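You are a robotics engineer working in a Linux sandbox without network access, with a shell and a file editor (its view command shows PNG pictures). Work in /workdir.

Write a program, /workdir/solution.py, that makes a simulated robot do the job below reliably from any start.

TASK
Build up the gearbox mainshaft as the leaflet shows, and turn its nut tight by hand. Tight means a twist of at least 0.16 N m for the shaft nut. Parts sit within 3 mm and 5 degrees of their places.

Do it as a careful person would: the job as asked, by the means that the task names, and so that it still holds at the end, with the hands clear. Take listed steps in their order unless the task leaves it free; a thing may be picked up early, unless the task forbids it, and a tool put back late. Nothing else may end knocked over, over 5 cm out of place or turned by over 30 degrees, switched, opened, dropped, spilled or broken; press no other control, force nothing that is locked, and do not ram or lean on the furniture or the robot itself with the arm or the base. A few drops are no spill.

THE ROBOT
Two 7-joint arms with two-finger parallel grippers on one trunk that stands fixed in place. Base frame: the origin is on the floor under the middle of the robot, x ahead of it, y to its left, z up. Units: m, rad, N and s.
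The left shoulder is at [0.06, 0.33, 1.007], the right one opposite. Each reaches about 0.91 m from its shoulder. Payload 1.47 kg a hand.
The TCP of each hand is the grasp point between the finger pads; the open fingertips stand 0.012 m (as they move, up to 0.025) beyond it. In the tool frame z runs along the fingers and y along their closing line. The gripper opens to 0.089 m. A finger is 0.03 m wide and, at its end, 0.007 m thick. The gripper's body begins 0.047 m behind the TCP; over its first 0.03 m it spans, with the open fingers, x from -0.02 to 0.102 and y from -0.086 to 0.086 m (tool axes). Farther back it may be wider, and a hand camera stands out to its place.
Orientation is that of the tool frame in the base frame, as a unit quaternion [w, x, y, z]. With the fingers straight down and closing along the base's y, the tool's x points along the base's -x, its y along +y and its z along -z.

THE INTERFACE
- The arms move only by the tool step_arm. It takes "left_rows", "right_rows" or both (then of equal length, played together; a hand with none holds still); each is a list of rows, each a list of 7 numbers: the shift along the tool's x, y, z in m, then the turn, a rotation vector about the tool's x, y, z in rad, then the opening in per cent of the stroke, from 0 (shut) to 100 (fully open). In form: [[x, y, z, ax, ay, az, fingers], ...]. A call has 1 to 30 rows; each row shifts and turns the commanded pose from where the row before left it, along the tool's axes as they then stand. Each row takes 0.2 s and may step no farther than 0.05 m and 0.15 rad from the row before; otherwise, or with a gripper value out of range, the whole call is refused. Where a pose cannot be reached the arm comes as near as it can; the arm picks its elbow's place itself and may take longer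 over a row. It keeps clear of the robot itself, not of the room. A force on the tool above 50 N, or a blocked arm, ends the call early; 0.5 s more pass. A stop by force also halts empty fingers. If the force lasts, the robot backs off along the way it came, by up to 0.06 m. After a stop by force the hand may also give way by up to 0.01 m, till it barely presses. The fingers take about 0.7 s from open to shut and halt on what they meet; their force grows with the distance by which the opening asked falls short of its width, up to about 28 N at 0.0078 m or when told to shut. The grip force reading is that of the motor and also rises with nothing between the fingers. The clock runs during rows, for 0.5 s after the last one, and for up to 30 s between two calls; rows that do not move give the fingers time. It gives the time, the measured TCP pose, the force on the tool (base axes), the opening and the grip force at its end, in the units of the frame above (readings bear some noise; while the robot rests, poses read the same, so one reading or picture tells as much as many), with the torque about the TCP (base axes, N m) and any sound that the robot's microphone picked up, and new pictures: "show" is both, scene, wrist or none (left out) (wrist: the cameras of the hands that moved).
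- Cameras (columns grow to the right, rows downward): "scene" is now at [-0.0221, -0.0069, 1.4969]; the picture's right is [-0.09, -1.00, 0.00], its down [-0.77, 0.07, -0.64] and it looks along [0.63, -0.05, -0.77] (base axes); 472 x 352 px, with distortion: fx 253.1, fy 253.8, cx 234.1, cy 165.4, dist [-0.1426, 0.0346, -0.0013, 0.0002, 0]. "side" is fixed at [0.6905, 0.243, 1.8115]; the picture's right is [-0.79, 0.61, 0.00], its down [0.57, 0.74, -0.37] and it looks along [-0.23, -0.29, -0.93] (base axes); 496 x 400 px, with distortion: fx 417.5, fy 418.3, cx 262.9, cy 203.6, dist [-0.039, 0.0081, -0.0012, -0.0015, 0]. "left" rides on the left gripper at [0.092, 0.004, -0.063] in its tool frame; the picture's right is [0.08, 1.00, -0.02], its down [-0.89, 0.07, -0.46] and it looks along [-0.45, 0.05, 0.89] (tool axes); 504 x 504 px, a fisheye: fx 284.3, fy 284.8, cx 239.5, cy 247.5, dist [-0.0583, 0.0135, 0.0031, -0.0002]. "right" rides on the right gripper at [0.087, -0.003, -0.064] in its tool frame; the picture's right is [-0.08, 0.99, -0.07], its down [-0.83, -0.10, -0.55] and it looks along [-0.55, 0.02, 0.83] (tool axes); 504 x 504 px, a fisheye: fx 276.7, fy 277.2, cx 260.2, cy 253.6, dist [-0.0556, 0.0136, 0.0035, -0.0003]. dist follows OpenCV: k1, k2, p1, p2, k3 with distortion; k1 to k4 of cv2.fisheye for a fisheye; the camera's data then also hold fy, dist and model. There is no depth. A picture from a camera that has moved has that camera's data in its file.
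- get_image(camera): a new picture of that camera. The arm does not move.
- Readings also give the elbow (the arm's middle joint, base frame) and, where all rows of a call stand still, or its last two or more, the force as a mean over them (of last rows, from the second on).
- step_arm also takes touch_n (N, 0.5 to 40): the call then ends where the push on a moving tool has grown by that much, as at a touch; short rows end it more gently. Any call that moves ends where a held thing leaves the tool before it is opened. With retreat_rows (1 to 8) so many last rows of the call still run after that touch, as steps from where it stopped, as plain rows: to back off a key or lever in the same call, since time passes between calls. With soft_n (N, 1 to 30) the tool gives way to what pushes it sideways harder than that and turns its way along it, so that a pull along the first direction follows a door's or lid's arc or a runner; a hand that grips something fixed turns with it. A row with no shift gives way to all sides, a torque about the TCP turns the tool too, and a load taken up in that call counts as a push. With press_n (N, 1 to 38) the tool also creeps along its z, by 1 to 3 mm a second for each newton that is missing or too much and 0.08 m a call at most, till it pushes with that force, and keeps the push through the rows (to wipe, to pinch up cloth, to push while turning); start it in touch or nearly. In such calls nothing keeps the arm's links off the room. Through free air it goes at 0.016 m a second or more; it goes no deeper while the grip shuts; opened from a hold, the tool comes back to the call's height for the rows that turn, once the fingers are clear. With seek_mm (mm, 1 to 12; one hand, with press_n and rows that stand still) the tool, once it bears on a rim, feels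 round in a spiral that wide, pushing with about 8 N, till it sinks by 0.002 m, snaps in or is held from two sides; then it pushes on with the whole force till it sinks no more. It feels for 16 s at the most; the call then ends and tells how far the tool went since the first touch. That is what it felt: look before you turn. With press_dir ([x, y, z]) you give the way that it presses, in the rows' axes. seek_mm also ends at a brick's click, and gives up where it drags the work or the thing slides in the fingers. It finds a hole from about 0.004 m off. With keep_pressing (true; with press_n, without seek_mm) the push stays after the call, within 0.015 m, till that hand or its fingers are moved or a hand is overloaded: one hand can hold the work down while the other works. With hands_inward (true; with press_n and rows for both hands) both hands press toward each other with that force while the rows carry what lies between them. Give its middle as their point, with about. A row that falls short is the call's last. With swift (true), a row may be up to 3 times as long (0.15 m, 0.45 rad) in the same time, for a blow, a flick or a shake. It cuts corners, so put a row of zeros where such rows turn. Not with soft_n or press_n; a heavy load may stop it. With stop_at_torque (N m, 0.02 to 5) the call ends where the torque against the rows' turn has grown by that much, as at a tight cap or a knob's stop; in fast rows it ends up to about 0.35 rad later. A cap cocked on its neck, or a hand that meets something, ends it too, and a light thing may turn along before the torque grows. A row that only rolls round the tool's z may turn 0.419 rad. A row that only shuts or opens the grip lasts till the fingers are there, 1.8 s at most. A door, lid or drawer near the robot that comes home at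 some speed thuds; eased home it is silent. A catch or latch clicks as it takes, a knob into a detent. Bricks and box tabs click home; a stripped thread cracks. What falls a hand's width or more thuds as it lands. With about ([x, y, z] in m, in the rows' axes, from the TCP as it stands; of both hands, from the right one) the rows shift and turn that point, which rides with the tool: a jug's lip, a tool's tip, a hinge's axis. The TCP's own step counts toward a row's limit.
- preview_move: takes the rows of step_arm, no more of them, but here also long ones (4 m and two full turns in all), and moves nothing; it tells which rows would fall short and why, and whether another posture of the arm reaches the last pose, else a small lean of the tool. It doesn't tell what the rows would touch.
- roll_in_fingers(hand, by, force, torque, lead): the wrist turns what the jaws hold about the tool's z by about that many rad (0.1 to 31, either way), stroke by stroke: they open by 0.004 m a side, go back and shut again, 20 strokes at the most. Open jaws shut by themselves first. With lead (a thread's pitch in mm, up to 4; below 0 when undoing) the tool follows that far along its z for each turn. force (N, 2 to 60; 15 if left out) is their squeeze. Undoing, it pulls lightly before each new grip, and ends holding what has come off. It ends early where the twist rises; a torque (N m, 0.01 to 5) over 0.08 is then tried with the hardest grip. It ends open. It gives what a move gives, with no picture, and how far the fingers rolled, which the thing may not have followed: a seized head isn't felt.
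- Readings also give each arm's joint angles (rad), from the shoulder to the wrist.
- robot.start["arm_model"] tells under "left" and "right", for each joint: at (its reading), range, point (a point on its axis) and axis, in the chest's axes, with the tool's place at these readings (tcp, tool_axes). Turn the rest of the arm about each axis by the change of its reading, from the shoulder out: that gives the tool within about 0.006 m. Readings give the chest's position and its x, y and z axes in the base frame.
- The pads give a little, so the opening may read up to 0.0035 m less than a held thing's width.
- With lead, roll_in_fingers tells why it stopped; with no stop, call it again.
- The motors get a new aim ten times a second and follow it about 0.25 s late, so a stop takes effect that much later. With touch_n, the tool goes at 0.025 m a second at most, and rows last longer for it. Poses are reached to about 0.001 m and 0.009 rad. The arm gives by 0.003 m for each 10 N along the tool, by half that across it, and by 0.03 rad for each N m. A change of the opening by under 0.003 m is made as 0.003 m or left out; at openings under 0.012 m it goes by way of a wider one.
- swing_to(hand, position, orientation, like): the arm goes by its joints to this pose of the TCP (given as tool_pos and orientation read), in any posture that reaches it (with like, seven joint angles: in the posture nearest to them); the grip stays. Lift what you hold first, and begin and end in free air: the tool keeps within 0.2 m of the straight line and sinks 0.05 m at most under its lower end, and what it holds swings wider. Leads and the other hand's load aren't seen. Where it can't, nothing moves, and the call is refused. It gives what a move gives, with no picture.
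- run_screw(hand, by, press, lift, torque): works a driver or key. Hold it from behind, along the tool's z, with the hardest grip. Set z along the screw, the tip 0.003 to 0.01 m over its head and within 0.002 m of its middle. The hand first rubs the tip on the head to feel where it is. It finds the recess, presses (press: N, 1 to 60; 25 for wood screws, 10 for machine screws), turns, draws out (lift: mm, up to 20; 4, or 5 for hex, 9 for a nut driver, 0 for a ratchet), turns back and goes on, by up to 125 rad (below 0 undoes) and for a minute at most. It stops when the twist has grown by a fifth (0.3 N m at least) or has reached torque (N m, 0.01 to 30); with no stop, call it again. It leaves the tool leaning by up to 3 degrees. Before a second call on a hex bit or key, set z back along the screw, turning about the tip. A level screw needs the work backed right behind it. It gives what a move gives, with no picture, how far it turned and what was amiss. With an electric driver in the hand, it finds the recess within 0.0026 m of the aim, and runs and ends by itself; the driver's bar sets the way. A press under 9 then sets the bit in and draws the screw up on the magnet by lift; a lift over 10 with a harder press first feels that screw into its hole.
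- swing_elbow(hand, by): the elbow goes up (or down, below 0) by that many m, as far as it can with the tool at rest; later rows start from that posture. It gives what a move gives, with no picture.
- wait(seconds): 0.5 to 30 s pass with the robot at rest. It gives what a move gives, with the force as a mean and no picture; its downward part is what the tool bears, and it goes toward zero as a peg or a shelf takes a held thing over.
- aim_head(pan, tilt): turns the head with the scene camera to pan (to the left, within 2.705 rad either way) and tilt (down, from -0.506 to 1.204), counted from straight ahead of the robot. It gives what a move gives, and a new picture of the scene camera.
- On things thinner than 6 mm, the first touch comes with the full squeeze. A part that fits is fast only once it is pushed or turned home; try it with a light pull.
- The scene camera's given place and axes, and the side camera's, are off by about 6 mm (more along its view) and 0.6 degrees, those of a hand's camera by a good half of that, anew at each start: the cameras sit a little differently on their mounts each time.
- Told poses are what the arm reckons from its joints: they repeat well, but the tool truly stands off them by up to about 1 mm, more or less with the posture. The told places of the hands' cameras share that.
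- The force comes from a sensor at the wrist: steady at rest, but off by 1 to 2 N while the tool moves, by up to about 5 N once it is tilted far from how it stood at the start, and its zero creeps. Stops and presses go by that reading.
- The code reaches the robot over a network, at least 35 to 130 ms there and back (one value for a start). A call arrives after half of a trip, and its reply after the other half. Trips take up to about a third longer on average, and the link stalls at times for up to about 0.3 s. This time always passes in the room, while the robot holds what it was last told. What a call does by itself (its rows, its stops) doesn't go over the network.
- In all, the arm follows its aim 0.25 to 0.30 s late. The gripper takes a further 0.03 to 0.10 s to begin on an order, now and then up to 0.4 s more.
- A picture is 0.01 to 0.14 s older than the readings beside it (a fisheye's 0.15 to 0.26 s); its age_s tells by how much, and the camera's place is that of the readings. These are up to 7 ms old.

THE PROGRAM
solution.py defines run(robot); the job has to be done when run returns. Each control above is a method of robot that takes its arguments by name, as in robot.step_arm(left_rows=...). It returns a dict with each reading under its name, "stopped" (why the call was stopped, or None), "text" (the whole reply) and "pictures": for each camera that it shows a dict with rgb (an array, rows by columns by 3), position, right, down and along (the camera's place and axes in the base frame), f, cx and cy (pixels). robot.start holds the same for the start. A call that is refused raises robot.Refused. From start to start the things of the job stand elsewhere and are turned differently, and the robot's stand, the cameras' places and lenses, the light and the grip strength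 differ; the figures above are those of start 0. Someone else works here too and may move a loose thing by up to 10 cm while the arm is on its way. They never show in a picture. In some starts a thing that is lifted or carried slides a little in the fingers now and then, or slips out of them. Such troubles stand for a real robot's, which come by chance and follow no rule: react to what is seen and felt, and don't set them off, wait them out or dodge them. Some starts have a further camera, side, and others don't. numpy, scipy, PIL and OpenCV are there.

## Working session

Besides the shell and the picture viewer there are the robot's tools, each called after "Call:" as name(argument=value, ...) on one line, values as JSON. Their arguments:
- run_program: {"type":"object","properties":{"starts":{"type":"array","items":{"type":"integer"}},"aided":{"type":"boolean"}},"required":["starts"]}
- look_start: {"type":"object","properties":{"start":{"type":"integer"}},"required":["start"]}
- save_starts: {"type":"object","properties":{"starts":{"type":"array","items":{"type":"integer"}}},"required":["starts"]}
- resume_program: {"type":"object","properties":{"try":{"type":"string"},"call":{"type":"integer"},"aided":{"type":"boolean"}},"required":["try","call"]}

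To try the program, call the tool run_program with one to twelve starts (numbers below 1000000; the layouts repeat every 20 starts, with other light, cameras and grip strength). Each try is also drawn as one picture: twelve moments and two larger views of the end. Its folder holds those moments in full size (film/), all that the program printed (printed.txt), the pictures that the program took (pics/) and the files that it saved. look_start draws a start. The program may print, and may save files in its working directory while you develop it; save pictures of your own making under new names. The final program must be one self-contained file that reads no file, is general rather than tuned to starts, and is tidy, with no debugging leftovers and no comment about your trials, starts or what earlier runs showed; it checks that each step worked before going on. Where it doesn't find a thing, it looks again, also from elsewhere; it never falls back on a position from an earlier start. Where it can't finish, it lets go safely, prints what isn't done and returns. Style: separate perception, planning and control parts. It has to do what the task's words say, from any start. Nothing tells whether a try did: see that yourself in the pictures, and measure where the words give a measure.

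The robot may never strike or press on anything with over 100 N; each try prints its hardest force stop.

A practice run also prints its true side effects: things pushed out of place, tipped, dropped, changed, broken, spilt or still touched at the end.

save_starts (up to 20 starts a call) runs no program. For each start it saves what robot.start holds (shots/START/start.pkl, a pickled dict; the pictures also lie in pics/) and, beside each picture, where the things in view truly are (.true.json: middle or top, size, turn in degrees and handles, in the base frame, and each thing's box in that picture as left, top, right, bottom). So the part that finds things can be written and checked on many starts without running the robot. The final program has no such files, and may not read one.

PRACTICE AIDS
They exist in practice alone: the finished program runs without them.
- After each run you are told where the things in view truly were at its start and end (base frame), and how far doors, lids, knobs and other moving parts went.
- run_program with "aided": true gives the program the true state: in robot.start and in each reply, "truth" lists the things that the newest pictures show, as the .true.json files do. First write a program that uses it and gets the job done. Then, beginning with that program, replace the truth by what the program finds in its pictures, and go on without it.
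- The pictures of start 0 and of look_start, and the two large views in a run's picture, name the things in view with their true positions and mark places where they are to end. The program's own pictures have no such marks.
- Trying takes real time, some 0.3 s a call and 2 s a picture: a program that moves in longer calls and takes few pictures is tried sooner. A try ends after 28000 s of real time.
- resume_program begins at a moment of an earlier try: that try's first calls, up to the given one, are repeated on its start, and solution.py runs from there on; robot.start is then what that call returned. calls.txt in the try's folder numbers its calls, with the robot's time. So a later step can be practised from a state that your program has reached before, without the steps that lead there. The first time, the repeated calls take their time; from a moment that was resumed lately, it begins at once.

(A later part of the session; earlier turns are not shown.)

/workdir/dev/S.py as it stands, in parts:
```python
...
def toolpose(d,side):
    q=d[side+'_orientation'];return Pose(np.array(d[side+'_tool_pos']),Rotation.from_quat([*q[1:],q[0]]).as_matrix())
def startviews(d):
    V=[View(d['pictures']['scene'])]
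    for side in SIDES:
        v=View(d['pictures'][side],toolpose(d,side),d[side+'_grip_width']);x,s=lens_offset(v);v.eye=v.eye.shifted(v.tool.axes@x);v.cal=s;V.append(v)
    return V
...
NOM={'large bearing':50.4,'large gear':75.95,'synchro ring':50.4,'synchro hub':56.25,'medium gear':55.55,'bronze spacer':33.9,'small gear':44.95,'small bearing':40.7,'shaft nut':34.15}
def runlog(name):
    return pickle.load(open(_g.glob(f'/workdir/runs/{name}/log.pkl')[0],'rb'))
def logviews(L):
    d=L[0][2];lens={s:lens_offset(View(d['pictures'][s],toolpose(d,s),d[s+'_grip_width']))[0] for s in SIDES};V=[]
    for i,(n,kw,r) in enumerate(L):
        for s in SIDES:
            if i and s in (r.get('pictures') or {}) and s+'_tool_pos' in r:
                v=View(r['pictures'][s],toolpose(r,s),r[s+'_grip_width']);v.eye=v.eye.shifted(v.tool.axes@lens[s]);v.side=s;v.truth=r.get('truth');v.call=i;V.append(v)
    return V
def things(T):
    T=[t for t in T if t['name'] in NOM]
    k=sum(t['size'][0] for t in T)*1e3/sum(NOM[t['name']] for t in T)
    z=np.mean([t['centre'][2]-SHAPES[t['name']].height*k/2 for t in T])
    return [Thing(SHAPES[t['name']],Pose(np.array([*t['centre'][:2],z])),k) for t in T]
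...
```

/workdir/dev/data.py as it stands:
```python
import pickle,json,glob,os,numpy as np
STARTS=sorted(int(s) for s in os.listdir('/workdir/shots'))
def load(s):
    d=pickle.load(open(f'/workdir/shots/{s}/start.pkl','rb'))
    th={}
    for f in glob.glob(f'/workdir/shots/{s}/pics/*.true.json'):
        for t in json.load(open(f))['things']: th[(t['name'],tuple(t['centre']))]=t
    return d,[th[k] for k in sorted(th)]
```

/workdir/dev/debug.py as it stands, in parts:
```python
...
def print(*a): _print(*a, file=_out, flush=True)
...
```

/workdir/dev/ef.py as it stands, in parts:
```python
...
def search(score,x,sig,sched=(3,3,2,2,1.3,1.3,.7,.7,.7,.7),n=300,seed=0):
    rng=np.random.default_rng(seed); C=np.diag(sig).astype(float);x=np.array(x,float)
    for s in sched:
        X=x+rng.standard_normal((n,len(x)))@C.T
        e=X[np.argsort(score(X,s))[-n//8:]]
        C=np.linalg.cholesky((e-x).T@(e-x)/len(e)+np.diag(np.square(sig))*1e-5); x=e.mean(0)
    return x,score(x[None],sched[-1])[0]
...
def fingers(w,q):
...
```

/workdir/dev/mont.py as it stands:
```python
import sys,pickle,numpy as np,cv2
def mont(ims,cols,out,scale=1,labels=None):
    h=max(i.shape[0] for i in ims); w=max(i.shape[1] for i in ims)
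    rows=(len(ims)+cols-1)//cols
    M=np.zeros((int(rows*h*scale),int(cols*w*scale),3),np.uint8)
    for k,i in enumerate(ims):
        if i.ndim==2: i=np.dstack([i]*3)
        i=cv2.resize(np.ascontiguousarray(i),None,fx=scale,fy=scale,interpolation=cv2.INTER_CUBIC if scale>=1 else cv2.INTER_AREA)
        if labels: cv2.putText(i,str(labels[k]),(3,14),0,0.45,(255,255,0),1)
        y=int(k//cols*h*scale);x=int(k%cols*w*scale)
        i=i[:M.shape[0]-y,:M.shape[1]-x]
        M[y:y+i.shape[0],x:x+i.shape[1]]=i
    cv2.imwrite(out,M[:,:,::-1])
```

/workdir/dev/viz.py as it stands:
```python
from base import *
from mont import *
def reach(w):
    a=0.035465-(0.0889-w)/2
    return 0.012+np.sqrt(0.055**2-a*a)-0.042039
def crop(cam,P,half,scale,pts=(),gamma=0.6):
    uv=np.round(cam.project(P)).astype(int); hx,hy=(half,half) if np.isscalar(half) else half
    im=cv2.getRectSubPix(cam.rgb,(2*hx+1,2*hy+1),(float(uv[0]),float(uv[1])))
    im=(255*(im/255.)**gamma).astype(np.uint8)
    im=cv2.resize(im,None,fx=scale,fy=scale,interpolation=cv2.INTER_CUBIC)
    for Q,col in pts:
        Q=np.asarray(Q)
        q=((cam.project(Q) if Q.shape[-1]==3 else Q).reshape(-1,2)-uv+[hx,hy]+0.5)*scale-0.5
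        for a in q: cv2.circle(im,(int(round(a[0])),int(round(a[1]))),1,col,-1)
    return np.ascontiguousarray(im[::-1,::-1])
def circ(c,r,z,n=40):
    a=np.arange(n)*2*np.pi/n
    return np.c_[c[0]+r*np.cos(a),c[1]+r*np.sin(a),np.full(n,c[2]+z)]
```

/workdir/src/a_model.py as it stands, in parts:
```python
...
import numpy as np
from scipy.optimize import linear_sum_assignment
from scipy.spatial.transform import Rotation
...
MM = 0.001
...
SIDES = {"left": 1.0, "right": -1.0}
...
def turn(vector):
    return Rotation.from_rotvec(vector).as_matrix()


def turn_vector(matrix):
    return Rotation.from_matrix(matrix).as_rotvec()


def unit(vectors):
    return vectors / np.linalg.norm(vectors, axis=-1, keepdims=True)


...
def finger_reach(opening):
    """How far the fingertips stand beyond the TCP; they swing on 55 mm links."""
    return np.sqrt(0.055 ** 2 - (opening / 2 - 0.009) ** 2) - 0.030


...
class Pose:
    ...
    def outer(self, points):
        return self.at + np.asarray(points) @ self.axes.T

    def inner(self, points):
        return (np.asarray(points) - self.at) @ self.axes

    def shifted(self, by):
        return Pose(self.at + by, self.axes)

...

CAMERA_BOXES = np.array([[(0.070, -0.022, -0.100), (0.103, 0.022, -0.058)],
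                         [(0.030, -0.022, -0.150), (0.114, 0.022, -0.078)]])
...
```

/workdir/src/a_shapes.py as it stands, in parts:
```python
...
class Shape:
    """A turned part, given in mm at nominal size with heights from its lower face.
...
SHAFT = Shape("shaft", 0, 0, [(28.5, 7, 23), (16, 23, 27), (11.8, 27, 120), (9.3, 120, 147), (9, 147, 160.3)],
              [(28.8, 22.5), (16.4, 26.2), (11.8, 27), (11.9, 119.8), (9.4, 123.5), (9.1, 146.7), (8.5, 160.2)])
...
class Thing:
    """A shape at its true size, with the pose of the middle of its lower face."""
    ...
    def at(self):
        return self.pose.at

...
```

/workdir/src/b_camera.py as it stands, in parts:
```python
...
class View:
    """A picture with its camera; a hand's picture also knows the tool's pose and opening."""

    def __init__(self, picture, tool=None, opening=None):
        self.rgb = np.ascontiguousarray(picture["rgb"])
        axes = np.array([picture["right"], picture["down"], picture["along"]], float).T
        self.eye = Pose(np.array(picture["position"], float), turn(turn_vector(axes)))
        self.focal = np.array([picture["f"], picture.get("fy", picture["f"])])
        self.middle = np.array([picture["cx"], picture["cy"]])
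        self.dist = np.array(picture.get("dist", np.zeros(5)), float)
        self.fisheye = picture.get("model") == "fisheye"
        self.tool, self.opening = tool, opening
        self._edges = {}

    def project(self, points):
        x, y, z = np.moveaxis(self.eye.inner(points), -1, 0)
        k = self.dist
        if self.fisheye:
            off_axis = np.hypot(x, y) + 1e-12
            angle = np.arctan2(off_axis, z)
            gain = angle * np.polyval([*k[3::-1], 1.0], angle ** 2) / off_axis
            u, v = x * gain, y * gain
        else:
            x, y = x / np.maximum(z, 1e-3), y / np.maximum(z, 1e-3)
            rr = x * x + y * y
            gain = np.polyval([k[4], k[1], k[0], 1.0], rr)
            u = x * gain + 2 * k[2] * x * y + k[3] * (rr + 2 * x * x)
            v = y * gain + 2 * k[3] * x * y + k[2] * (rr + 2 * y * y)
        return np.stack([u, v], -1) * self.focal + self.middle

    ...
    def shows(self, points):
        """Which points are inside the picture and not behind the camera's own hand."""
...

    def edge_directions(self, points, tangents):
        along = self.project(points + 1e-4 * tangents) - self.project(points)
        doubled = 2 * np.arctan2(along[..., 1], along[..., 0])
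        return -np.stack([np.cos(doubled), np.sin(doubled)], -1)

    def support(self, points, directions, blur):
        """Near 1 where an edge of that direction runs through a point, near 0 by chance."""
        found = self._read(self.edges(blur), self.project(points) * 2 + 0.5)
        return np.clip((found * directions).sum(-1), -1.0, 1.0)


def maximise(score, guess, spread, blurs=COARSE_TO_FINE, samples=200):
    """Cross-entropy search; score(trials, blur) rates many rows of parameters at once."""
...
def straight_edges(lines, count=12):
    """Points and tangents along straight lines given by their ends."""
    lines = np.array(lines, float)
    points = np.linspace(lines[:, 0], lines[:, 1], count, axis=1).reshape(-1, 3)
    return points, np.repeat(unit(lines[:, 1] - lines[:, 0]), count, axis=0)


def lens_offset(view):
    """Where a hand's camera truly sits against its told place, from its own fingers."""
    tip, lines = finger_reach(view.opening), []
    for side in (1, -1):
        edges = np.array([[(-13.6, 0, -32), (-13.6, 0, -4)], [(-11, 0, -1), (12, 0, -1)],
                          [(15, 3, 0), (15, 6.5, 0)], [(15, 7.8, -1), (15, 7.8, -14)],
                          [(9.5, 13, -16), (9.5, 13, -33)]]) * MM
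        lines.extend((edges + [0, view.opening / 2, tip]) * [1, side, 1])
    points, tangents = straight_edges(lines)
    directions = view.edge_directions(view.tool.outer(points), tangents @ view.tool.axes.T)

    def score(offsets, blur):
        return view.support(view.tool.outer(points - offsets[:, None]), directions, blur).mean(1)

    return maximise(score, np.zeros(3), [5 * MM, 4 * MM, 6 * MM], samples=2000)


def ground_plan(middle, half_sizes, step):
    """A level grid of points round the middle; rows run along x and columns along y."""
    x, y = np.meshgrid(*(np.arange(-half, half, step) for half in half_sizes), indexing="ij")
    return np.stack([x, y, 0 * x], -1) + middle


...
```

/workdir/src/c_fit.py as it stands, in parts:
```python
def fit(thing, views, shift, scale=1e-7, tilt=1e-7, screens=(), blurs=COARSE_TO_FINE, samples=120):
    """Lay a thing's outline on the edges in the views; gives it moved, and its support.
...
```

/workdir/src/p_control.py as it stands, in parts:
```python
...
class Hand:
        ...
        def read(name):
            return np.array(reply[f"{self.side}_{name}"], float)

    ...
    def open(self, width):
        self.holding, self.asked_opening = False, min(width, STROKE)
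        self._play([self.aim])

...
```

```bash
cd /workdir; cat > dev/ev.py <<'E'
import sys,glob,re,numpy as np
for f in sorted(glob.glob(f'/workdir/runs/{sys.argv[1]}/out.txt')):
    print('##',f.split('/')[-2]);head=''
    for l in open(f):
        l=l.rstrip();show=False
        if l.startswith('====='): head=l[6:];continue
        m=re.search(r'err \[(.*?)\] tilt (\d+)',l)
        if m: show=(np.abs(np.array(m[1].split(),float)).max()>1.7 or int(m[2])>2) and not('nut' in head and ('screwed' in l or 'open' in l))
        elif 'gap' in l: show=abs(float(l.split('[')[1].split(']')[0].split()[2]))>1.3
        elif ' under ' in l: show=float(l.split('[')[1].split(']')[0].split()[2])>4
        else: show=any(k in l for k in('SLIP','MOVED','seek','early','shaft [','screw [',"[{'name",'limit','left the'))
        if show:
            if head: print(head);head=''
            print('  ',re.sub(r"\s+"," ",re.sub(r"'clock.*?\],","",l))[:230])
E
python dev/ev.py '013*'
```

```text
## 013_start0
   shaft [ 613.81 -116.87 741.27] 0.9905612159926483 {'left': array([0.6 , 0.13, 0. ]), 'right': array([-0.56, -0.04, 0. ])}
large bearing left 0.63 0.87 -0.0 call 29
    gap [ 0.41 0.85 90.69] [-0.1 -0.4 0.2]
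    touch err [-0.62 -0.73 -0.1 ] tilt 4 F [ 0.3 -0.4 -0.9] w 0.0495
    gap [-0.09 0.65 73.89] [-0.5 -0.1 -0.1]
    touch err [-0.37 -0.73 0.32] tilt 3 F [-2.2 0.9 -0.7] w 0.0495
    gap [ 0.01 0.45 68.39] [-0.6 0. 0.1]
    gap [-0.19 0.15 4.59] [ 0. 0. -0.1]
    gap [-0.19 0.35 4.09] [-0.8 0.2 0.7]
    seek [-0.79 0.85 -0.31] [ 0.3 -0.9 2.6]
large gear right 0.63 -1.22 -0.52 call 64
    gap [-0.52 -0.49 63.72] [ 0.2 0.6 -0.1]
    gap [-0.62 -0.29 50.82] [ 3.5 -0.5 -0.8]
    gap [-0.42 0.11 44.72] [ 3.2 0. -0.2]
    gap [-0.72 -0.19 40.52] [ 3.6 0.1 -1.3]
    gap [-0.52 0.01 39.02] [ 3.4 0.1 -0.4]
    gap [-0.62 -0.09 36.82] [ 3.6 -0.1 -0.8]
    gap [-0.32 0.11 27.92] [ 3.1 -0.3 -0.4]
    gap [-0.72 0.01 12.42] [ 3.3 -0.3 -0.7]
    gap [-0.92 -0.09 5.42] [ 2.8 -1.1 -0.5]
    open err [ 1.39 1.13 -5.31] tilt 0 F [-0.14 0.04 0.2 ] w 0.0885
synchro hub right 0.63 -0.7 -0.7 call 130
    gap [ 0.1 0.02 31.25] [-1.4 0.5 -0.3]
    gap [ 0.2 -0.08 9.25] [-1.2 0.7 0.3]
synchro ring right 0.63 -0.87 -0.17 call 159
    [169 286s] stopped in row 6 (right hand): the held thing left the tool; the commanded pose is now the measured one
   SLIP [ 0.64 -0.31 0.9 ]
   [{'name': 'synchro ring', 'centre': [0.643, -0.316, 0.745], 'size': [0.05, 0.05, 0.008], 'yaw': -149.0, 'tilt': 0, 'foot_top_z': [0.741, 0.749]}]
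synchro ring right 0.63 -0.87 -0.17 call 175
    open err [0.56 1.74 0.13] tilt 0 F [ 0.12 -0.08 -0.3 ] w 0.0632
medium gear right 0.0 -0.87 -0.17 call 199
    gap [ 0.65 -0.91 23.38] [ 1.3 -0.1 -0.4]
    gap [ 0.65 -0.81 15.28] [ 4.4 -0.1 -1.1]
    gap [ 0.75 -0.41 5.28] [ 1.5 0. -0.5]
shaft nut right 0.0 0.17 -0.17 call 326
    [336 543s] stopped in row 6 (right hand): the held thing left the tool; the commanded pose is now the measured one
   SLIP [ 0.47 -0. 0.92]
   [{'name': 'shaft nut', 'centre': [0.47, 0.021, 0.748], 'size': [0.034, 0.034, 0.012], 'yaw': 162.0, 'tilt': 0, 'foot_top_z': [0.741, 0.754]}]
shaft nut right 0.0 0.17 -0.17 call 342
    gap [ 0.09 -0.54 6.22] [0.3 0. 0.7]
    screw [-0.41 -0.74 2.52] [ 0.61 0.46 -0.3 1.58 0.14 1.12 2.73] {'stopped': None, 'fingers rolled': 21.118, 'strokes': 7, 'pictures': {}}
    screw [ 0.09 -0.34 2.02] [ 0.28 0.46 0.11 1.57 -0.06 1.12 0.22] {'stopped': 'the twist at the wrist rose to the torque asked for', 'fingers rolled': 3.386, 'strokes': 4, 'pictures': {}}
    screw [ 0.09 -0.34 2.12] [ 0.29 0.46 0.1 1.57 -0.05 1.13 0.3 ] {'stopped': 'the twist at the wrist rose to the torque asked for', 'fingers rolled': 0.017, 'strokes': 2, 'pictures': {}}
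## 013_start15
   shaft [626.39 -86.19 739.18] 1.0291281319012606 {'left': array([ 0.57, 0.29, -0. ]), 'right': array([-0.31, -0.16, 0. ])}
large bearing right 0.63 0.35 -0.17 call 29
    gap [ 0.85 0.33 56.14] [-1. -0.4 0.8]
    gap [0.85 0.43 9.84] [-1.1 -0.2 1.3]
    gap [0.65 0.33 9.74] [-1. -0.6 1.4]
    seek [-0.25 0.53 -0.46] [-0.2 -0.3 2.6]
large gear right 0.63 0.52 -0.17 call 60
   MOVED at 0.035 {'name': 'large gear', 'centre': [0.518, 0.289, 0.752], 'size': [0.078, 0.078, 0.026], 'yaw': 54.0, 'tilt': 0, 'foot_top_z': [0.739, 0.765]} [0.47 0.2 0.74]
large gear left 0.63 0.87 -0.0 call 70
    gap [-0.43 0.6 78.52] [-0.8 0.4 -0.3]
    gap [-0.43 0.5 67.82] [-1.1 0.3 -0.5]
    gap [-0.53 0.7 56.62] [-0.6 -0.2 -0.4]
synchro hub right 0.63 -0.7 -0.7 call 127
    gap [ 0.22 -0.03 46.9 ] [ 3.6 0.3 -0.8]
    gap [ 0.52 0.27 39.3 ] [ 0.6 -0.7 0.5]
    gap [ 0.52 0.27 23.4 ] [ 1.7 -0.9 -0.6]
    gap [ 0.42 0.17 20. ] [ 2.8 -0.2 0.3]
    gap [ 0.52 0.07 10.1 ] [ 4.3 0.4 -1.2]
    gap [ 0.32 -0.13 2.9 ] [ 3.9 -0.3 -0.4]
medium gear left 0.3 0.52 -0.0 call 189
    gap [0. 0.5 6.8] [ 1.2 0.5 -0.5]
small gear right 0.3 -0.52 -0.0 call 239
    gap [ 0.24 0.15 23.34] [ 1.3 0.2 -0.4]
    gap [0.34 0.25 6.54] [ 0.8 0.2 -0.4]
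small bearing right 0.0 -0.35 -0.17 call 267
    over err [-1.85 -0.36 0.25] tilt 1 F [-1.08 -0.19 0.1 ] w 0.0411
    gap [ 1.22 -0.46 17.84] [ 3.5 0.6 -0.8]
    gap [ 1.32 -0.26 9.84] [ 4.3 1.2 -1. ]
    gap [ 1.52 -0.46 8.14] [ 3.2 0.4 -0.6]
    gap [ 1.32 -0.16 3.84] [ 4.4 1.1 -1.6]
    gap [ 1.22 -0.16 2.34] [ 4. 0.9 -1.4]
shaft nut right 0.0 -0.0 -0.17 call 325
   MOVED at 0.18758422002188058 {'name': 'shaft nut', 'centre': [0.513, -0.004, 0.746], 'size': [0.035, 0.035, 0.013], 'yaw': -179.0, 'tilt': 0, 'foot_top_z': [0.739, 0.752]} [ 0.51 -0. 0.74]
shaft nut right 0.0 -0.0 -0.17 call 331
    gap [0.33 0.17 6.7 ] [0.5 0.4 0.5]
    screw [ 0.73 -0.03 1.6 ] [ 0.65 0.57 -0.34 1.41 0.2 1.21 2.74] {'stopped': None, 'fingers rolled': 21.118, 'strokes': 7, 'pictures': {}}
    screw [ 0.63 -0.33 1.1 ] [ 0.3 0.55 0.13 1.42 -0.05 1.19 0.14] {'stopped': 'the twist at the wrist rose to the torque asked for', 'fingers rolled': 3.176, 'strokes': 4, 'pictures': {}}
    screw [ 0.73 -0.23 1.2 ] [ 0.31 0.55 0.12 1.42 -0.05 1.18 0.19] {'stopped': 'the twist at the wrist rose to the torque asked for', 'fingers rolled': 0.017, 'strokes': 2, 'pictures': {}}
## 013_start16
   shaft [ 578.15 -132.89 735.27] 0.9905613764394751 {'left': array([ 0.41, 0.05, -0. ]), 'right': array([-0.95, 0.61, -0. ])}
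large bearing right 0.63 -1.75 -0.17 call 30
    gap [ 1.5 0.01 91.57] [1.3 0.6 1. ]
    touch err [-1.62 -1.8 -0.22] tilt 1 F [1.67 2.63 1.1 ] w 0.0492
    gap [ 1.8 0.01 91.37] [1.1 1.9 1.1]
    touch err [-1.68 -1.85 -0.09] tilt 2 F [1.46 3.3 1.4 ] w 0.0492
    seek [ 3.7 2.51 10.97] [-0.8 -0.5 0.4]
    gap [3.6 2.51 3.87] [-1.3 -0.2 1. ]
    touch err [-1.16 -1.93 0.77] tilt 4 F [-0.32 0.65 0. ] w 0.0492
    gap [3.5 2.51 3.77] [-0.9 -0.1 0.7]
    touch err [-1.04 -2.01 0.87] tilt 4 F [-0.45 0.83 0.2 ] w 0.0492
    seek [ 2.1 2.51 -0.63] [0.6 0.6 2.1]
    touch err [-0.11 -2.07 1.18] tilt 2 F [0.23 0.96 0.9 ] w 0.0492
large gear right 0.63 -1.05 -0.52 call 64
    gap [ 0.19 0.39 78.82] [3.1 0.6 0.2]
    touch err [-0.63 -1.72 -0.9 ] tilt 3 F [ 1.99 2.76 -2.7 ] w 0.0747
    gap [ 0.79 0.99 77.42] [ 4.7 1.7 -1.3]
    touch err [-0.56 -1.34 -1.42] tilt 5 F [ 3. 5.42 -4.3 ] w 0.0747
    gap [ 0.99 0.99 76.12] [ 5.5 1.9 -1. ]
    touch err [ 0.05 -0.77 -1.6 ] tilt 6 F [ 5.49 6.12 -4. ] w 0.0747
    seek [ 3.39 0.79 56.32] [1. 0. 2.1]
    gap [ 3.39 0.79 56.32] [0.3 0.1 1.4]
    seek [3.09 0.49 0.92] [ 0.1 -0.4 1.5]
    touch err [-0.06 -1.81 -0.66] tilt 1 F [-0.15 0.26 -1.7 ] w 0.0747
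    open err [ 0.03 -1.76 -0.56] tilt 0 F [-0.36 0.6 0.8 ] w 0.0888
synchro ring right 0.63 -0.52 -0.7 call 98
    shut err [ 0.13 -3.09 -0.18] tilt 0 F [-0.56 0.37 4. ] w 0.0492
    over err [-0.6 -2.31 -0.3 ] tilt 0 F [-0.37 0.6 0.6 ] w 0.0492
    gap [-0.95 -0.19 4.02] [-0.4 -0.5 0.9]
    touch err [-0.78 -2.91 -0.6 ] tilt 0 F [-0.28 0.03 1.3 ] w 0.0492
    gap [-0.65 0.31 4.02] [-0.1 -0.2 0.4]
    touch err [-0.73 -3.13 -0.6 ] tilt 0 F [-0.59 0.55 1.1 ] w 0.0492
    seek [-1.85 1.61 2.62] [1. 0.2 0.7]
    gap [-1.35 2.11 2.42] [0.4 0.8 1.1]
    touch err [-0.52 -2.58 -0.12] tilt 8 F [-0.61 1.32 1.7 ] w 0.0492
    seek [ 3.75 2.21 -1.28] [ 0.9 -0.1 5.9]
    touch err [-0.34 -2.73 0.7 ] tilt 0 F [1.4 2.16 0.5 ] w 0.0488
    open err [-0.2 -2.59 0.8 ] tilt 0 F [-0.63 0.23 0.7 ] w 0.0629
synchro hub right 0.63 -1.4 -0.7 call 132
    gap [ 1.83 0.36 52.46] [1.9 0.6 0.8]
    gap [ 0.93 -0.44 52.66] [2.3 0.9 0.9]
    seek [ 3.73 -0.14 0.16] [0.2 0.1 1.4]
synchro ring right 0.63 -0.87 -0.35 call 162
    gap [-0.89 0.45 4.05] [0.1 0.3 0.4]
    gap [-0.89 0.55 4.05] [0.1 0.4 0.4]
    seek [ 2.31 2.15 -0.35] [-0.8 -0.4 1.2]
    touch err [ 0.13 -1.82 0.11] tilt 0 F [0.04 0.45 1. ] w 0.0492
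    open err [ 0.13 -1.82 0.11] tilt 0 F [0.09 0.89 1. ] w 0.0633
medium gear right 0.0 -0.0 -0.17 call 192
    gap [ 0.75 0.08 28.08] [ 1. 0.1 -0.8]
    touch err [-0.59 -1.26 -0.56] tilt 7 F [ 2.53 1.18 -1.5 ] w 0.0544
    gap [ 0.75 0.58 22.98] [1. 0.2 1.4]
    touch err [ 0.31 -1.38 -0.76] tilt 9 F [ 2.91 2.46 -0.4 ] w 0.0544
    gap [ 0.65 0.68 22.98] [ 1.2 0.7 -0.1]
    touch err [ 0.42 -1.44 -0.86] tilt 8 F [ 2.71 2.42 -0.9 ] w 0.0544
    seek [3.15 0.38 1.08] [ 0.4 0.3 -0.2]
    open err [-0.8 -1.54 -1.77] tilt 0 F [-0.38 0.44 0.7 ] w 0.0684
small gear right 0.0 1.4 -1.22 call 247
    over err [ 2.26 -1.06 -0.05] tilt 0 F [-0.79 0.18 -0.3 ] w 0.0444
    gap [ 0.78 0.36 34.39] [0.8 0.7 0.5]
    touch err [ 1.76 -0.67 -0.05] tilt 0 F [-1.12 0.72 0.3 ] w 0.0444
    gap [ 0.88 -0.04 34.59] [1. 0.7 0.3]
    touch err [ 2.42 -0.91 -0.25] tilt 0 F [-0.97 0.56 0.3 ] w 0.0444
    seek [ 1.68 1.76 -0.41] [ 0.4 -0.2 0.7]
    touch err [ 2.39 -0.73 -0.15] tilt 0 F [-0.56 0.52 0.7 ] w 0.0444
    open err [ 2.36 -0.83 -0.15] tilt 0 F [-0.5 0.39 0.5 ] w 0.0577
small bearing right 0.0 -0.87 -0.17 call 277
    lifted err [-1.97 -0.64 0.19] tilt 0 F [-0.51 0.17 -0.5 ] w 0.04
    gap [ 0.46 0.4 21.22] [ 1.2 -0.8 1.3]
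    gap [-0.04 0.8 21.12] [-0.2 0. 0.1]
    touch err [-1.4 -0.77 -0.21] tilt 4 F [-0.36 0.34 0. ] w 0.04
    seek [ 3.26 0.1 -0.88] [ 0.1 -0.1 1.2]
shaft nut right 0.0 0.35 -0.17 call 306
   MOVED at 0.035 {'name': 'shaft nut', 'centre': [0.549, 0.14, 0.742], 'size': [0.034, 0.034, 0.012], 'yaw': 117.0, 'tilt': 0, 'foot_top_z': [0.735, 0.748]} [0.49 0.12 0.74]
shaft nut right 0.0 0.17 -0.17 call 316
    gap [2.1 0.35 7.93] [ 4.4 2.1 -0.3]
    touch err [-0.36 -1.24 -1.91] tilt 0 F [ 5.03 3.13 -0.8 ] w 0.0337
    screw [1.2 0.15 3.93] [ 0.53 0.33 -0.19 1.77 0.06 1.05 2.77] {'stopped': None, 'fingers rolled': 21.118, 'strokes': 7, 'pictures': {}}
    screwed err [-0.16 -1.06 -2.01] tilt 0 F [0.21 0.87 0.6 ] w 0.0492
    screw [1.7 0.25 2.83] [ 0.39 0.33 -0.03 1.77 0. 1.04 1.51] {'stopped': 'the twist at the wrist rose to the torque asked for', 'fingers rolled': 5.376, 'strokes': 4, 'pictures': {}}
    screwed err [-1.11 0.15 -2.81] tilt 0 F [0.98 0.21 0.8 ] w 0.05
    screw [1.4 0.75 2.83] [ 0.4 0.33 -0.03 1.77 0.01 1.04 1.56] {'stopped': 'the twist at the wrist rose to the torque asked for', 'fingers rolled': 0.017, 'strokes': 2, 'pictures': {}}
    screwed err [-1.67 -0.04 -2.81] tilt 0 F [0.83 0.21 0.9 ] w 0.05
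    open err [-1.67 -0.04 -2.81] tilt 0 F [0.83 0.21 1. ] w 0.0474
## 013_start18
   shaft [498.79 0.95 747. ] 1.0128894715882815 {'left': array([-0.07, -0.44, 0. ]), 'right': array([-0.06, 0.34, 0. ])}
large bearing left 0.63 2.44 1.75 call 29
   MOVED at 0.035 {'name': 'large bearing', 'centre': [0.543, 0.203, 0.754], 'size': [0.051, 0.051, 0.015], 'yaw': -27.0, 'tilt': 0, 'foot_top_z': [0.747, 0.762]} [0.49 0.12 0.75]
large bearing left 0.63 1.4 1.75 call 39
    [49 91s] stopped in row 5 (left hand): the held thing left the tool; the commanded pose is now the measured one
   SLIP [0.54 0.2 0.88]
   [{'name': 'large bearing', 'centre': [0.547, 0.203, 0.754], 'size': [0.051, 0.051, 0.015], 'yaw': -25.0, 'tilt': 0, 'foot_top_z': [0.747, 0.762]}]
large bearing left 0.63 1.4 1.75 call 56
    gap [ 0.27 -0.37 92.73] [0.1 0.2 0.2]
    gap [ 0.37 -0.17 87.23] [ 0. 0.4 -0.2]
    gap [ 0.47 0.13 81.83] [-0.1 0.1 -0.1]
    gap [ 0.37 -0.07 72.03] [-0.3 0.3 -0.2]
    gap [ 0.37 0.13 63.33] [-0.7 0.1 0.2]
    gap [ 0.07 0.03 58.83] [-0.4 0.2 0. ]
    gap [ 0.47 0.33 56.53] [-0.5 -0.1 -0.1]
    gap [ 0.27 0.03 53.03] [ 0. 0. -0.1]
    gap [ 0.27 0.03 43.23] [-0.5 0.1 -0.1]
    open err [ 0.82 1.75 -43.02] tilt 0 F [0.01 0.61 1. ] w 0.0648
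large gear right 0.63 1.57 1.75 call 97
    gap [-0.32 -0.55 52.84] [0.1 0.6 0. ]
    gap [ 0.08 -0.55 50.24] [-0.8 0.7 -0.1]
    gap [-0.22 -0.65 44.64] [-0.9 2. -0.1]
    gap [-0.22 -0.55 40.74] [-0.5 0.2 0.2]
    gap [-0.02 -1.05 31.74] [-0.6 2. 0. ]
    gap [ 0.08 -0.65 25.04] [-0.7 0.6 -0.2]
    gap [-0.22 -0.85 19.14] [-0.7 2.6 -0.6]
    gap [-0.32 -0.65 15.14] [-1.2 2. -0.3]
    gap [-0.52 -0.75 13.54] [-0.7 2.1 -0.5]
    open err [ 1.42 0.07 -13.3 ] tilt 0 F [-0.31 -0.05 -0.1 ] w 0.0888
synchro hub left 0.63 1.57 1.4 call 163
    gap [-0.49 0.83 28.81] [ 0.5 -1.6 -0.4]
    gap [-0.29 1.03 27.91] [-0.3 -1.3 -0.4]
bronze spacer left 0.0 0.52 -0.17 call 241
    [253 397s] stopped in row 8 (left hand): the held thing left the tool; the commanded pose is now the measured one
   SLIP [0.51 0.07 0.96]
   [{'name': 'bronze spacer', 'centre': [0.514, 0.106, 0.753], 'size': [0.034, 0.034, 0.012], 'yaw': -118.0, 'tilt': 0, 'foot_top_z': [0.747, 0.759]}]
bronze spacer right 0.0 -0.87 -0.87 call 259
    gap [0.3 0.05 7.33] [ 0.1 -0.7 0.2]
    gap [0.3 0.15 7.43] [ 0.2 -0.4 0.3]
    seek [ 0.5 -0.55 -0.17] [-0.4 -0.3 1. ]
small gear left 0.0 -0.52 -0.17 call 288
    gap [ 0.35 0.25 33.78] [-0.8 -0.1 0. ]
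    gap [ 0.15 0.15 33.88] [-0.1 0. 0. ]
    seek [-1.25 0.35 -0.42] [ 0.7 -0.1 1.5]
shaft nut right 0.0 -0.7 0.17 call 342
    gap [-0.05 -0.4 5.96] [-0.3 -0.1 0.5]
    screw [-1.05 -0.7 1.16] [ 0.7 0.3 -0.06 1.77 0.02 1.08 2.74] {'stopped': None, 'fingers rolled': 21.118, 'strokes': 7, 'pictures': {}}
    screw [-0.35 -0.5 1.66] [ 0.48 0.3 0.19 1.77 -0.07 1.08 0.74] {'stopped': 'the twist at the wrist rose to the torque asked for', 'fingers rolled': 1.868, 'strokes': 3, 'pictures': {}}
    screw [-0.15 -0.5 1.76] [ 0.48 0.3 0.18 1.77 -0.07 1.08 0.78] {'stopped': 'the twist at the wrist rose to the torque asked for', 'fingers rolled': 0.017, 'strokes': 2, 'pictures': {}}
    screwed err [ 1.76 -0.05 -0.98] tilt 0 F [-0.11 0.09 -0.1 ] w 0.0512
    open err [ 1.76 -0.05 -0.98] tilt 0 F [-0.12 0.19 -0.1 ] w 0.0484
## 013_start4
   shaft [567.63 162.68 744.83] 1.0088297660712766 {'left': array([-0.28, -0.28, 0. ]), 'right': array([ 1.43, 0.39, -0. ])}
large bearing left 0.63 -1.92 0.52 call 29
    gap [ 1.09 -0.07 5.94] [-0.9 -0.2 1.3]
    gap [ 0.59 -0.07 5.34] [-2.1 -0.3 0.2]
    seek [ 0.79 -0.17 -0.36] [-1. -0.7 2. ]
large gear left 0.63 1.05 0.52 call 59
    gap [ 1.59 0.76 78.61] [ 3.1 -0.9 -0.5]
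    gap [ 1.59 0.56 74.91] [ 3.1 -0.4 -0.2]
    gap [ 1.49 0.66 63.71] [ 3.9 -0.9 -0.2]
    gap [ 1.79 0.66 61.51] [ 3. -0.8 -0.2]
    gap [ 1.59 0.66 58.11] [ 3.9 -0.3 -0.4]
    gap [ 1.59 0.76 51.01] [ 3.9 -1.3 -0.7]
    gap [ 1.29 0.76 47.71] [ 3.8 -0.8 -0.6]
    gap [ 1.59 0.46 44.61] [ 4.2 -0.6 -0.7]
    gap [ 1.69 0.36 31.91] [ 3.5 -0.7 -0.3]
    open err [ 0.67 -0.95 -32.48] tilt 0 F [-0.06 0.5 -0.1 ] w 0.0887
synchro ring left 0.63 1.4 0.35 call 100
    gap [1.03 0.59 2.42] [-0.2 0. -0.1]
    touch err [-2.22 0.72 0.78] tilt 0 F [ 2.55 -0.3 -0.3 ] w 0.05
synchro hub left 0.63 1.75 0.7 call 128
    gap [ 0.32 0.11 52.28] [ 2.7 -0.5 0.3]
    gap [ 0.72 0.21 47.08] [ 4.3 -0.6 -0.9]
    gap [ 0.92 0.21 40.28] [ 3.3 -0.3 0.8]
    gap [ 0.82 0.41 34.08] [ 4.1 -0.5 -0.7]
    gap [ 0.92 0.31 29.68] [ 4.9 -1. -1.8]
    gap [ 1.02 0.31 26.18] [ 4.3 -1.1 -1. ]
    gap [ 0.62 0.31 24.28] [ 4. -0.8 -0.6]
    gap [ 0.92 0.31 23.48] [ 4.4 -0.9 -1. ]
    seek [ 0.82 -0.69 -0.92] [3.7 4.8 5.7]
synchro ring left 0.63 -1.4 2.09 call 170
    gap [0.04 0.99 2.59] [ 0. 0.2 -0.1]
    touch err [ 0.31 -0.81 0.5 ] tilt 5 F [ 0.21 -0.24 -0.6 ] w 0.0508
    touch err [ 1.2 -0.54 0.91] tilt 4 F [-0.37 -0.25 -0.4 ] w 0.0508
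medium gear left 0.0 -2.44 1.4 call 197
    gap [ 0.47 -0.66 3.08] [ 1.2 -0.2 -0.4]
bronze spacer left 0.3 -0.17 -0.0 call 224
    gap [0.42 0.1 8.39] [1.7 0. 0.9]
small gear left 0.0 -0.0 0.35 call 251
    gap [ 0.61 0.32 33.39] [ 3.2 0.4 -0.5]
    gap [ 0.71 0.32 29.49] [ 3.7 0.1 -0.6]
    gap [ 1.21 0.12 19.39] [ 3.6 -0.1 -0.2]
    gap [0.91 0.32 6.49] [ 4.3 0.3 -0.9]
small bearing left 0.3 -0.35 0.17 call 283
    gap [ 0.77 0.13 17.37] [ 3.5 -0.7 -1.3]
shaft nut left 0.0 0.87 0.35 call 309
    gap [1.3 0.19 6.37] [ 3.5 -0.4 0.6]
    screw [ 1.9 -0.01 4.57] [-0.1 0.28 0.46 1.83 -0.15 1.06 -2.72] {'stopped': None, 'fingers rolled': 16.057, 'strokes': 6, 'pictures': {}}
    screwed err [-0.25 0.56 -1.99] tilt 0 F [ 0.5 -0.3 0.4] w 0.0512
    screw [1.1 0.09 2.47] [ 0.01 0.26 0.34 1.85 -0.1 1.04 -1.67] {'stopped': 'the twist at the wrist rose to the torque asked for', 'fingers rolled': 8.535, 'strokes': 5, 'pictures': {}}
    screwed err [ 0.56 -0.33 -1.89] tilt 0 F [-0.08 -0.49 0.4 ] w 0.0508
    screw [1.3 0.29 2.57] [ 0.01 0.26 0.34 1.84 -0.1 1.05 -1.72] {'stopped': 'the twist at the wrist rose to the torque asked for', 'fingers rolled': 0.017, 'strokes': 2, 'pictures': {}}
    screwed err [ 0.34 -0.24 -1.99] tilt 0 F [ 0.12 -0.39 0.3 ] w 0.0508
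    open err [ 0.34 -0.24 -1.99] tilt 0 F [ 0.09 -0.53 0.4 ] w 0.0479
## 013_start6
   shaft [610.6 103.74 737.9 ] 1.0128894340892636 {'left': array([-0.24, -0.41, 0. ]), 'right': array([-0.04, 1.19, -0. ])}
large bearing left 0.63 1.05 0.17 call 29
   MOVED at 0.035 {'name': 'large bearing', 'centre': [0.663, 0.403, 0.745], 'size': [0.051, 0.051, 0.015], 'yaw': -42.0, 'tilt': 0, 'foot_top_z': [0.738, 0.752]} [0.58 0.36 0.74]
large bearing left 0.63 1.57 1.22 call 63
    gap [-0.08 -0.26 66.85] [ 0.7 0.2 -0.2]
    gap [-0.68 -0.26 6.15] [-0.1 -0.3 0.1]
    gap [-0.58 -0.56 6.55] [-0.1 -1.3 0.5]
    seek [-0.48 -0.36 -0.15] [ 0.2 -0.5 1.5]
large gear right 0.63 -0.52 -0.0 call 95
    gap [-0.62 0.27 11.63] [ 0.9 0.2 -0.4]
    gap [-0.42 0.07 3.53] [ 4. 2.1 -1.8]
synchro hub left 0.63 1.57 1.4 call 173
    gap [ 0.39 1.61 52.51] [-0.7 -0.1 -0.1]
    gap [ 0.09 0.91 52.61] [-0.7 0.4 0.1]
    seek [ 0.29 0.81 -0.19] [-6.4 3.9 10.2]
synchro ring left 0.63 1.4 0.17 call 203
    gap [1.52 0.35 1.63] [0.1 0.1 0.7]
    touch err [0.19 0.24 0.42] tilt 5 F [-0.57 0.2 0.1 ] w 0.0507
    gap [1.32 0.25 1.63] [ 0.1 -0.1 0.6]
    touch err [0.3 0.32 0.42] tilt 5 F [-0.64 -0.19 0.2 ] w 0.0507
    seek [-1.48 1.05 -0.37] [ 1. -0.8 1.2]
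small gear left 0.0 1.57 1.22 call 281
    gap [-0.05 0.67 34.08] [-0.5 0.2 -0.3]
    gap [ 0.15 0.57 33.78] [-0.4 0.5 0.1]
    seek [-0.35 1.07 -0.32] [-0.3 0.1 1.7]
small bearing left 0.0 0.7 0.17 call 311
    gap [-0.68 0.08 2.2 ] [-0.8 1.1 0.1]
shaft nut left 0.0 0.35 0.17 call 337
    gap [-0.08 0.73 6.16] [-0.6 0.7 0.9]
    screw [-0.18 0.83 3.16] [-0.09 0.53 0.61 1.55 -0.31 1.16 -2.75] {'stopped': None, 'fingers rolled': 16.057, 'strokes': 6, 'pictures': {}}
    screw [-0.78 0.93 0.96] [ 0.23 0.46 0.2 1.57 -0.09 1.11 -0.32] {'stopped': 'the twist at the wrist rose to the torque asked for', 'fingers rolled': 7.645, 'strokes': 5, 'pictures': {}}
    screw [-0.98 1.23 1.06] [ 0.22 0.46 0.21 1.57 -0.09 1.11 -0.38] {'stopped': 'the twist at the wrist rose to the torque asked for', 'fingers rolled': 0.017, 'strokes': 2, 'pictures': {}}
```

```bash
cd /workdir && python - <<'E'
s=open('src/b_camera.py').read()
s=s.replace('''    def __init__(self, picture, tool=None, opening=None):''','''    def __init__(self, picture, tool=None, opening=None):''')
s=s.replace('''        self.eye = Pose(np.array(picture["position"], float), turn(turn_vector(axes)))
''','''        self.eye = self.told = Pose(np.array(picture["position"], float), turn(turn_vector(axes)))
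''')
s=s.replace('''    def project(self, points):''','''    def correct(self, lens):
        """Apply the camera's true pose, given in the axes of its told one."""
        self.eye = self.told @ lens
        return self

    def project(self, points):''')
s=s.replace('''    def edge_directions(''','''    def landmarks(self):
        """Rays, in the fisheye's axes, and descriptors of the salient spots in the room."""
        spots, descriptors = cv2.SIFT_create(1500, contrastThreshold=0.015).detectAndCompute(self.rgb, None)
        pixels = (np.array([spot.pt for spot in spots]) - 0.25 - self.middle) / self.focal
        flat = cv2.fisheye.undistortPoints(pixels[None], np.eye(3), self.dist)[0]
        rays = unit(np.column_stack([flat, np.ones(len(flat))]))
        seen = self.shows(self.eye.outer(rays))
        return rays[seen], descriptors[seen]

    def edge_directions(''')
i=s.index('def lens_offset');j=s.index('def ground_plan')
s=s[:i]+'''def shift_lens(lens, views):
    """Correct the place of a hand's camera by the edges of its own empty fingers."""
    outlines = []
    for view in views:
        lines = FINGER_EDGES + [0.0, view.opening / 2, finger_reach(view.opening)]
        points, tangents = straight_edges(view.tool.outer(np.vstack([lines, lines * [1, -1, 1]])))
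        outlines.append((view.correct(lens), points, view.edge_directions(points, tangents)))

    def score(shifts, blur):
        return np.mean([view.support(points - shifts[:, None] @ view.eye.axes.T, directions, blur).mean(1)
                        for view, points, directions in outlines], 0)

    return lens @ Pose(maximise(score, np.zeros(3), np.full(3, 5 * MM), samples=1500)[0])


def calibrate(views):
    """A hand camera's true pose: its fingers fix its place, landmarks seen twice its turn."""
    lens = shift_lens(Pose(np.zeros(3)), views[::2])
    tips = views[0].eye.inner(views[0].tool.at)
    pairs = []
    for (a, (rays_a, looks_a)), (b, (rays_b, looks_b)) in itertools.combinations(
            [(view, view.landmarks()) for view in views], 2):
        matches = [best for best, second in cv2.BFMatcher().knnMatch(looks_a, looks_b, 2)
                   if best.distance < 0.7 * second.distance]
        pairs.append((a.eye, b.eye, rays_a[[m.queryIdx for m in matches]], rays_b[[m.trainIdx for m in matches]]))

    def about_tips(twist):
        return Pose(tips - turn(twist) @ tips, turn(twist))

    def misses(twist):
        errors = [0.2 * twist]
        for eye_a, eye_b, rays_a, rays_b in pairs:
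            a, b = eye_a @ about_tips(twist), eye_b @ about_tips(twist)
            errors.append(np.cross(rays_a @ a.axes.T, rays_b @ b.axes.T) @ unit(b.at - a.at))
        return np.concatenate(errors)

    twist = least_squares(misses, np.zeros(3), loss="cauchy", f_scale=0.002).x
    return shift_lens(lens @ about_tips(twist), views[::2])


'''+s[j:]
open('src/b_camera.py','w').write(s)
s=open('src/a_model.py').read()
s=s.replace("import linear_sum_assignment","import least_squares, linear_sum_assignment")
s=s.replace("CAMERA_BOXES = ",'''FINGER_EDGES = np.array([[(-13.6, 0, -32), (-13.6, 0, -4)], [(-11, 0, -1), (12, 0, -1)],
                         [(15, 3, 0), (15, 6.5, 0)], [(15, 7.8, -1), (15, 7.8, -14)],
                         [(9.5, 13, -16), (9.5, 13, -33)]]) * MM     # from the middle of a pad's end
CAMERA_BOXES = ''')
open('src/a_model.py','w').write(s)
s=open('dev/S.py').read()
s=s.replace("x,s=lens_offset(v);v.eye=v.eye.shifted(v.tool.axes@x);v.cal=s;","v.correct(shift_lens(Pose(np.zeros(3)),[v]));")
i=s.index('def logviews');j=s.index('def things')
s=s[:i]+'''def logviews(L,full=True):
    V=[]
    for i,(n,kw,r) in enumerate(L):
        for s in SIDES:
            if s in (r.get('pictures') or {}) and s+'_tool_pos' in r:
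                v=View(r['pictures'][s],toolpose(r,s),r[s+'_grip_width']);v.side=s;v.truth=r.get('truth');v.call=i;v.shut=i>0 and kw[s+'_rows'][-1][6]==0;V.append(v)
    for s in SIDES:
        vs=[v for v in V if v.side==s];lens=calibrate(vs[:6]) if full else shift_lens(Pose(np.zeros(3)),vs[:1])
        for v in vs: v.correct(lens);v.lens=lens
    return V
def trueshaft(L):
    P=things(L[0][2]['truth']);c=np.mean([t['centre'] for t in L[-1][2]['truth'] if t['name'] in NOM],0)
    return Thing(SHAFT,Pose(np.array([c[0],c[1],P[0].at[2]])),P[0].scale)
AIDED=['012_start2']+['013_start%d'%s for s in(0,4,6,15,16,18)]
'''+s[j:]
open('dev/S.py','w').write(s)
E
cd dev; cat > t18.py <<'E'
from S import *
TIP=Shape('tip',0,0,[(11.8,105,120),(9.3,120,147),(9,147,160.3)],[(11.9, 119.8), (9.4, 123.5), (9.1, 146.7), (8.5, 160.2)])
for name in AIDED:
    L=runlog(name);sh=trueshaft(L)
    for full in(0,1):
        t=time.time();V=logviews(L,full);o=[]
        for side in SIDES:
            vs=[v for v in V if v.side==side][1:6]
            a,sa=fit(sh,vs,[.002]*3);b,sb=fit(Thing(TIP,sh.pose,sh.scale),vs[2:],[.002]*3)
            o+=[np.degrees(turn_vector(vs[0].lens.axes)) if full else '',((a.at-sh.at)*1e3).round(1),round(sa,2),((b.at-sh.at)*1e3).round(1),round(sb,2),'|']
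        print(name[9:],full,*o)
E
python t18.py
```

```text
2 0  [ 0.3 -0.2  0.8] 0.68 [ 0.2 -0.2  0.8] 0.67 |  [0.2 0.5 1.1] 0.63 [0.2 0.5 1.2] 0.58 |
2 1 [-0.08 -0.64 -0.06] [ 1.  -0.8  0.1] 0.56 [ 0.6 -0.4  0.4] 0.63 | [-0.03  0.6  -0.2 ] [0.6 0.6 0.8] 0.55 [0.4 0.5 1. ] 0.57 |
0 0  [ 1.  -0.1 -0. ] 0.66 [ 0.9 -0.1  0.1] 0.67 |  [ 0.2 -0.6 -1.1] 0.62 [ 0.3 -0.7 -1.1] 0.62 |
0 1 [-0.2   0.45 -0.03] [0.7 0.6 0.1] 0.61 [0.5 0.2 0.3] 0.63 | [-0.16 -0.2  -0.23] [-0.1 -1.1 -0.7] 0.6 [ 0.  -0.9 -0.6] 0.6 |
4 0  [-0.7 -0.5 -0.8] 0.58 [-0.4 -0.6 -0.9] 0.58 |  [0.5 0.1 0.5] 0.61 [0.5 0.2 0.5] 0.62 |
4 1 [-0.18 -0.64 -0.  ] [ 0.2 -0.8 -1.1] 0.63 [ 0.2 -0.7 -1.1] 0.63 | [-0.11 -0.26  0.16] [0.6 0.  0.7] 0.65 [0.4 0.2 0.9] 0.65 |
6 0  [ 0.6 -0.7 -0. ] 0.7 [ 0.5 -0.5 -0. ] 0.68 |  [0.3 1.1 0.9] 0.54 [0.1 1.  1.2] 0.55 |
6 1 [ 0.04 -0.19  0.21] [ 0.6 -0.5 -0.1] 0.69 [ 0.5 -0.4 -0.1] 0.68 | [-0.01  0.56 -0.23] [0.3 1.3 0.8] 0.56 [0.2 1.  0.9] 0.56 |
15 0  [0.4 0.  0.2] 0.61 [0.3 0.  0.2] 0.58 |  [-0.3 -0.4 -0.5] 0.58 [-0.1 -0.2 -0.3] 0.57 |
15 1 [-0.15  0.46 -0.21] [ 0.4  0.7 -0.2] 0.61 [-0.1  0.2  0.6] 0.58 | [-0.43  0.02 -0.13] [-0.1 -0.7 -0.3] 0.6 [-0.  -0.3 -0.1] 0.59 |
16 0  [-0.1 -0.  -0.5] 0.56 [-0.2 -0.2 -0.3] 0.57 |  [-1.1  0.1 -2.1] 0.45 [-0.6  0.7 -2. ] 0.53 |
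16 1 [-0.    0.19 -0.22] [ 0.1 -0.4 -0.8] 0.59 [-0.1 -0.5 -0.6] 0.59 | [ 0.3  -0.08  0.81] [-0.4  1.3 -2.2] 0.62 [-0.1  1.3 -2.2] 0.6 |
18 0  [ 0.  -0.3  0.2] 0.59 [ 0.1 -0.3  0.2] 0.61 |  [ 0.2  0.5 -0.1] 0.64 [ 0.1  0.4 -0.1] 0.64 |
18 1 [-0.13 -0.41 -0.26] [ 0.5 -1.   0. ] 0.54 [ 0.4 -0.7  0.1] 0.64 | [ 0.14  0.21 -0.41] [-0.1 -0.1 -0.1] 0.58 [-0.  -0.  -0.1] 0.59 |
```

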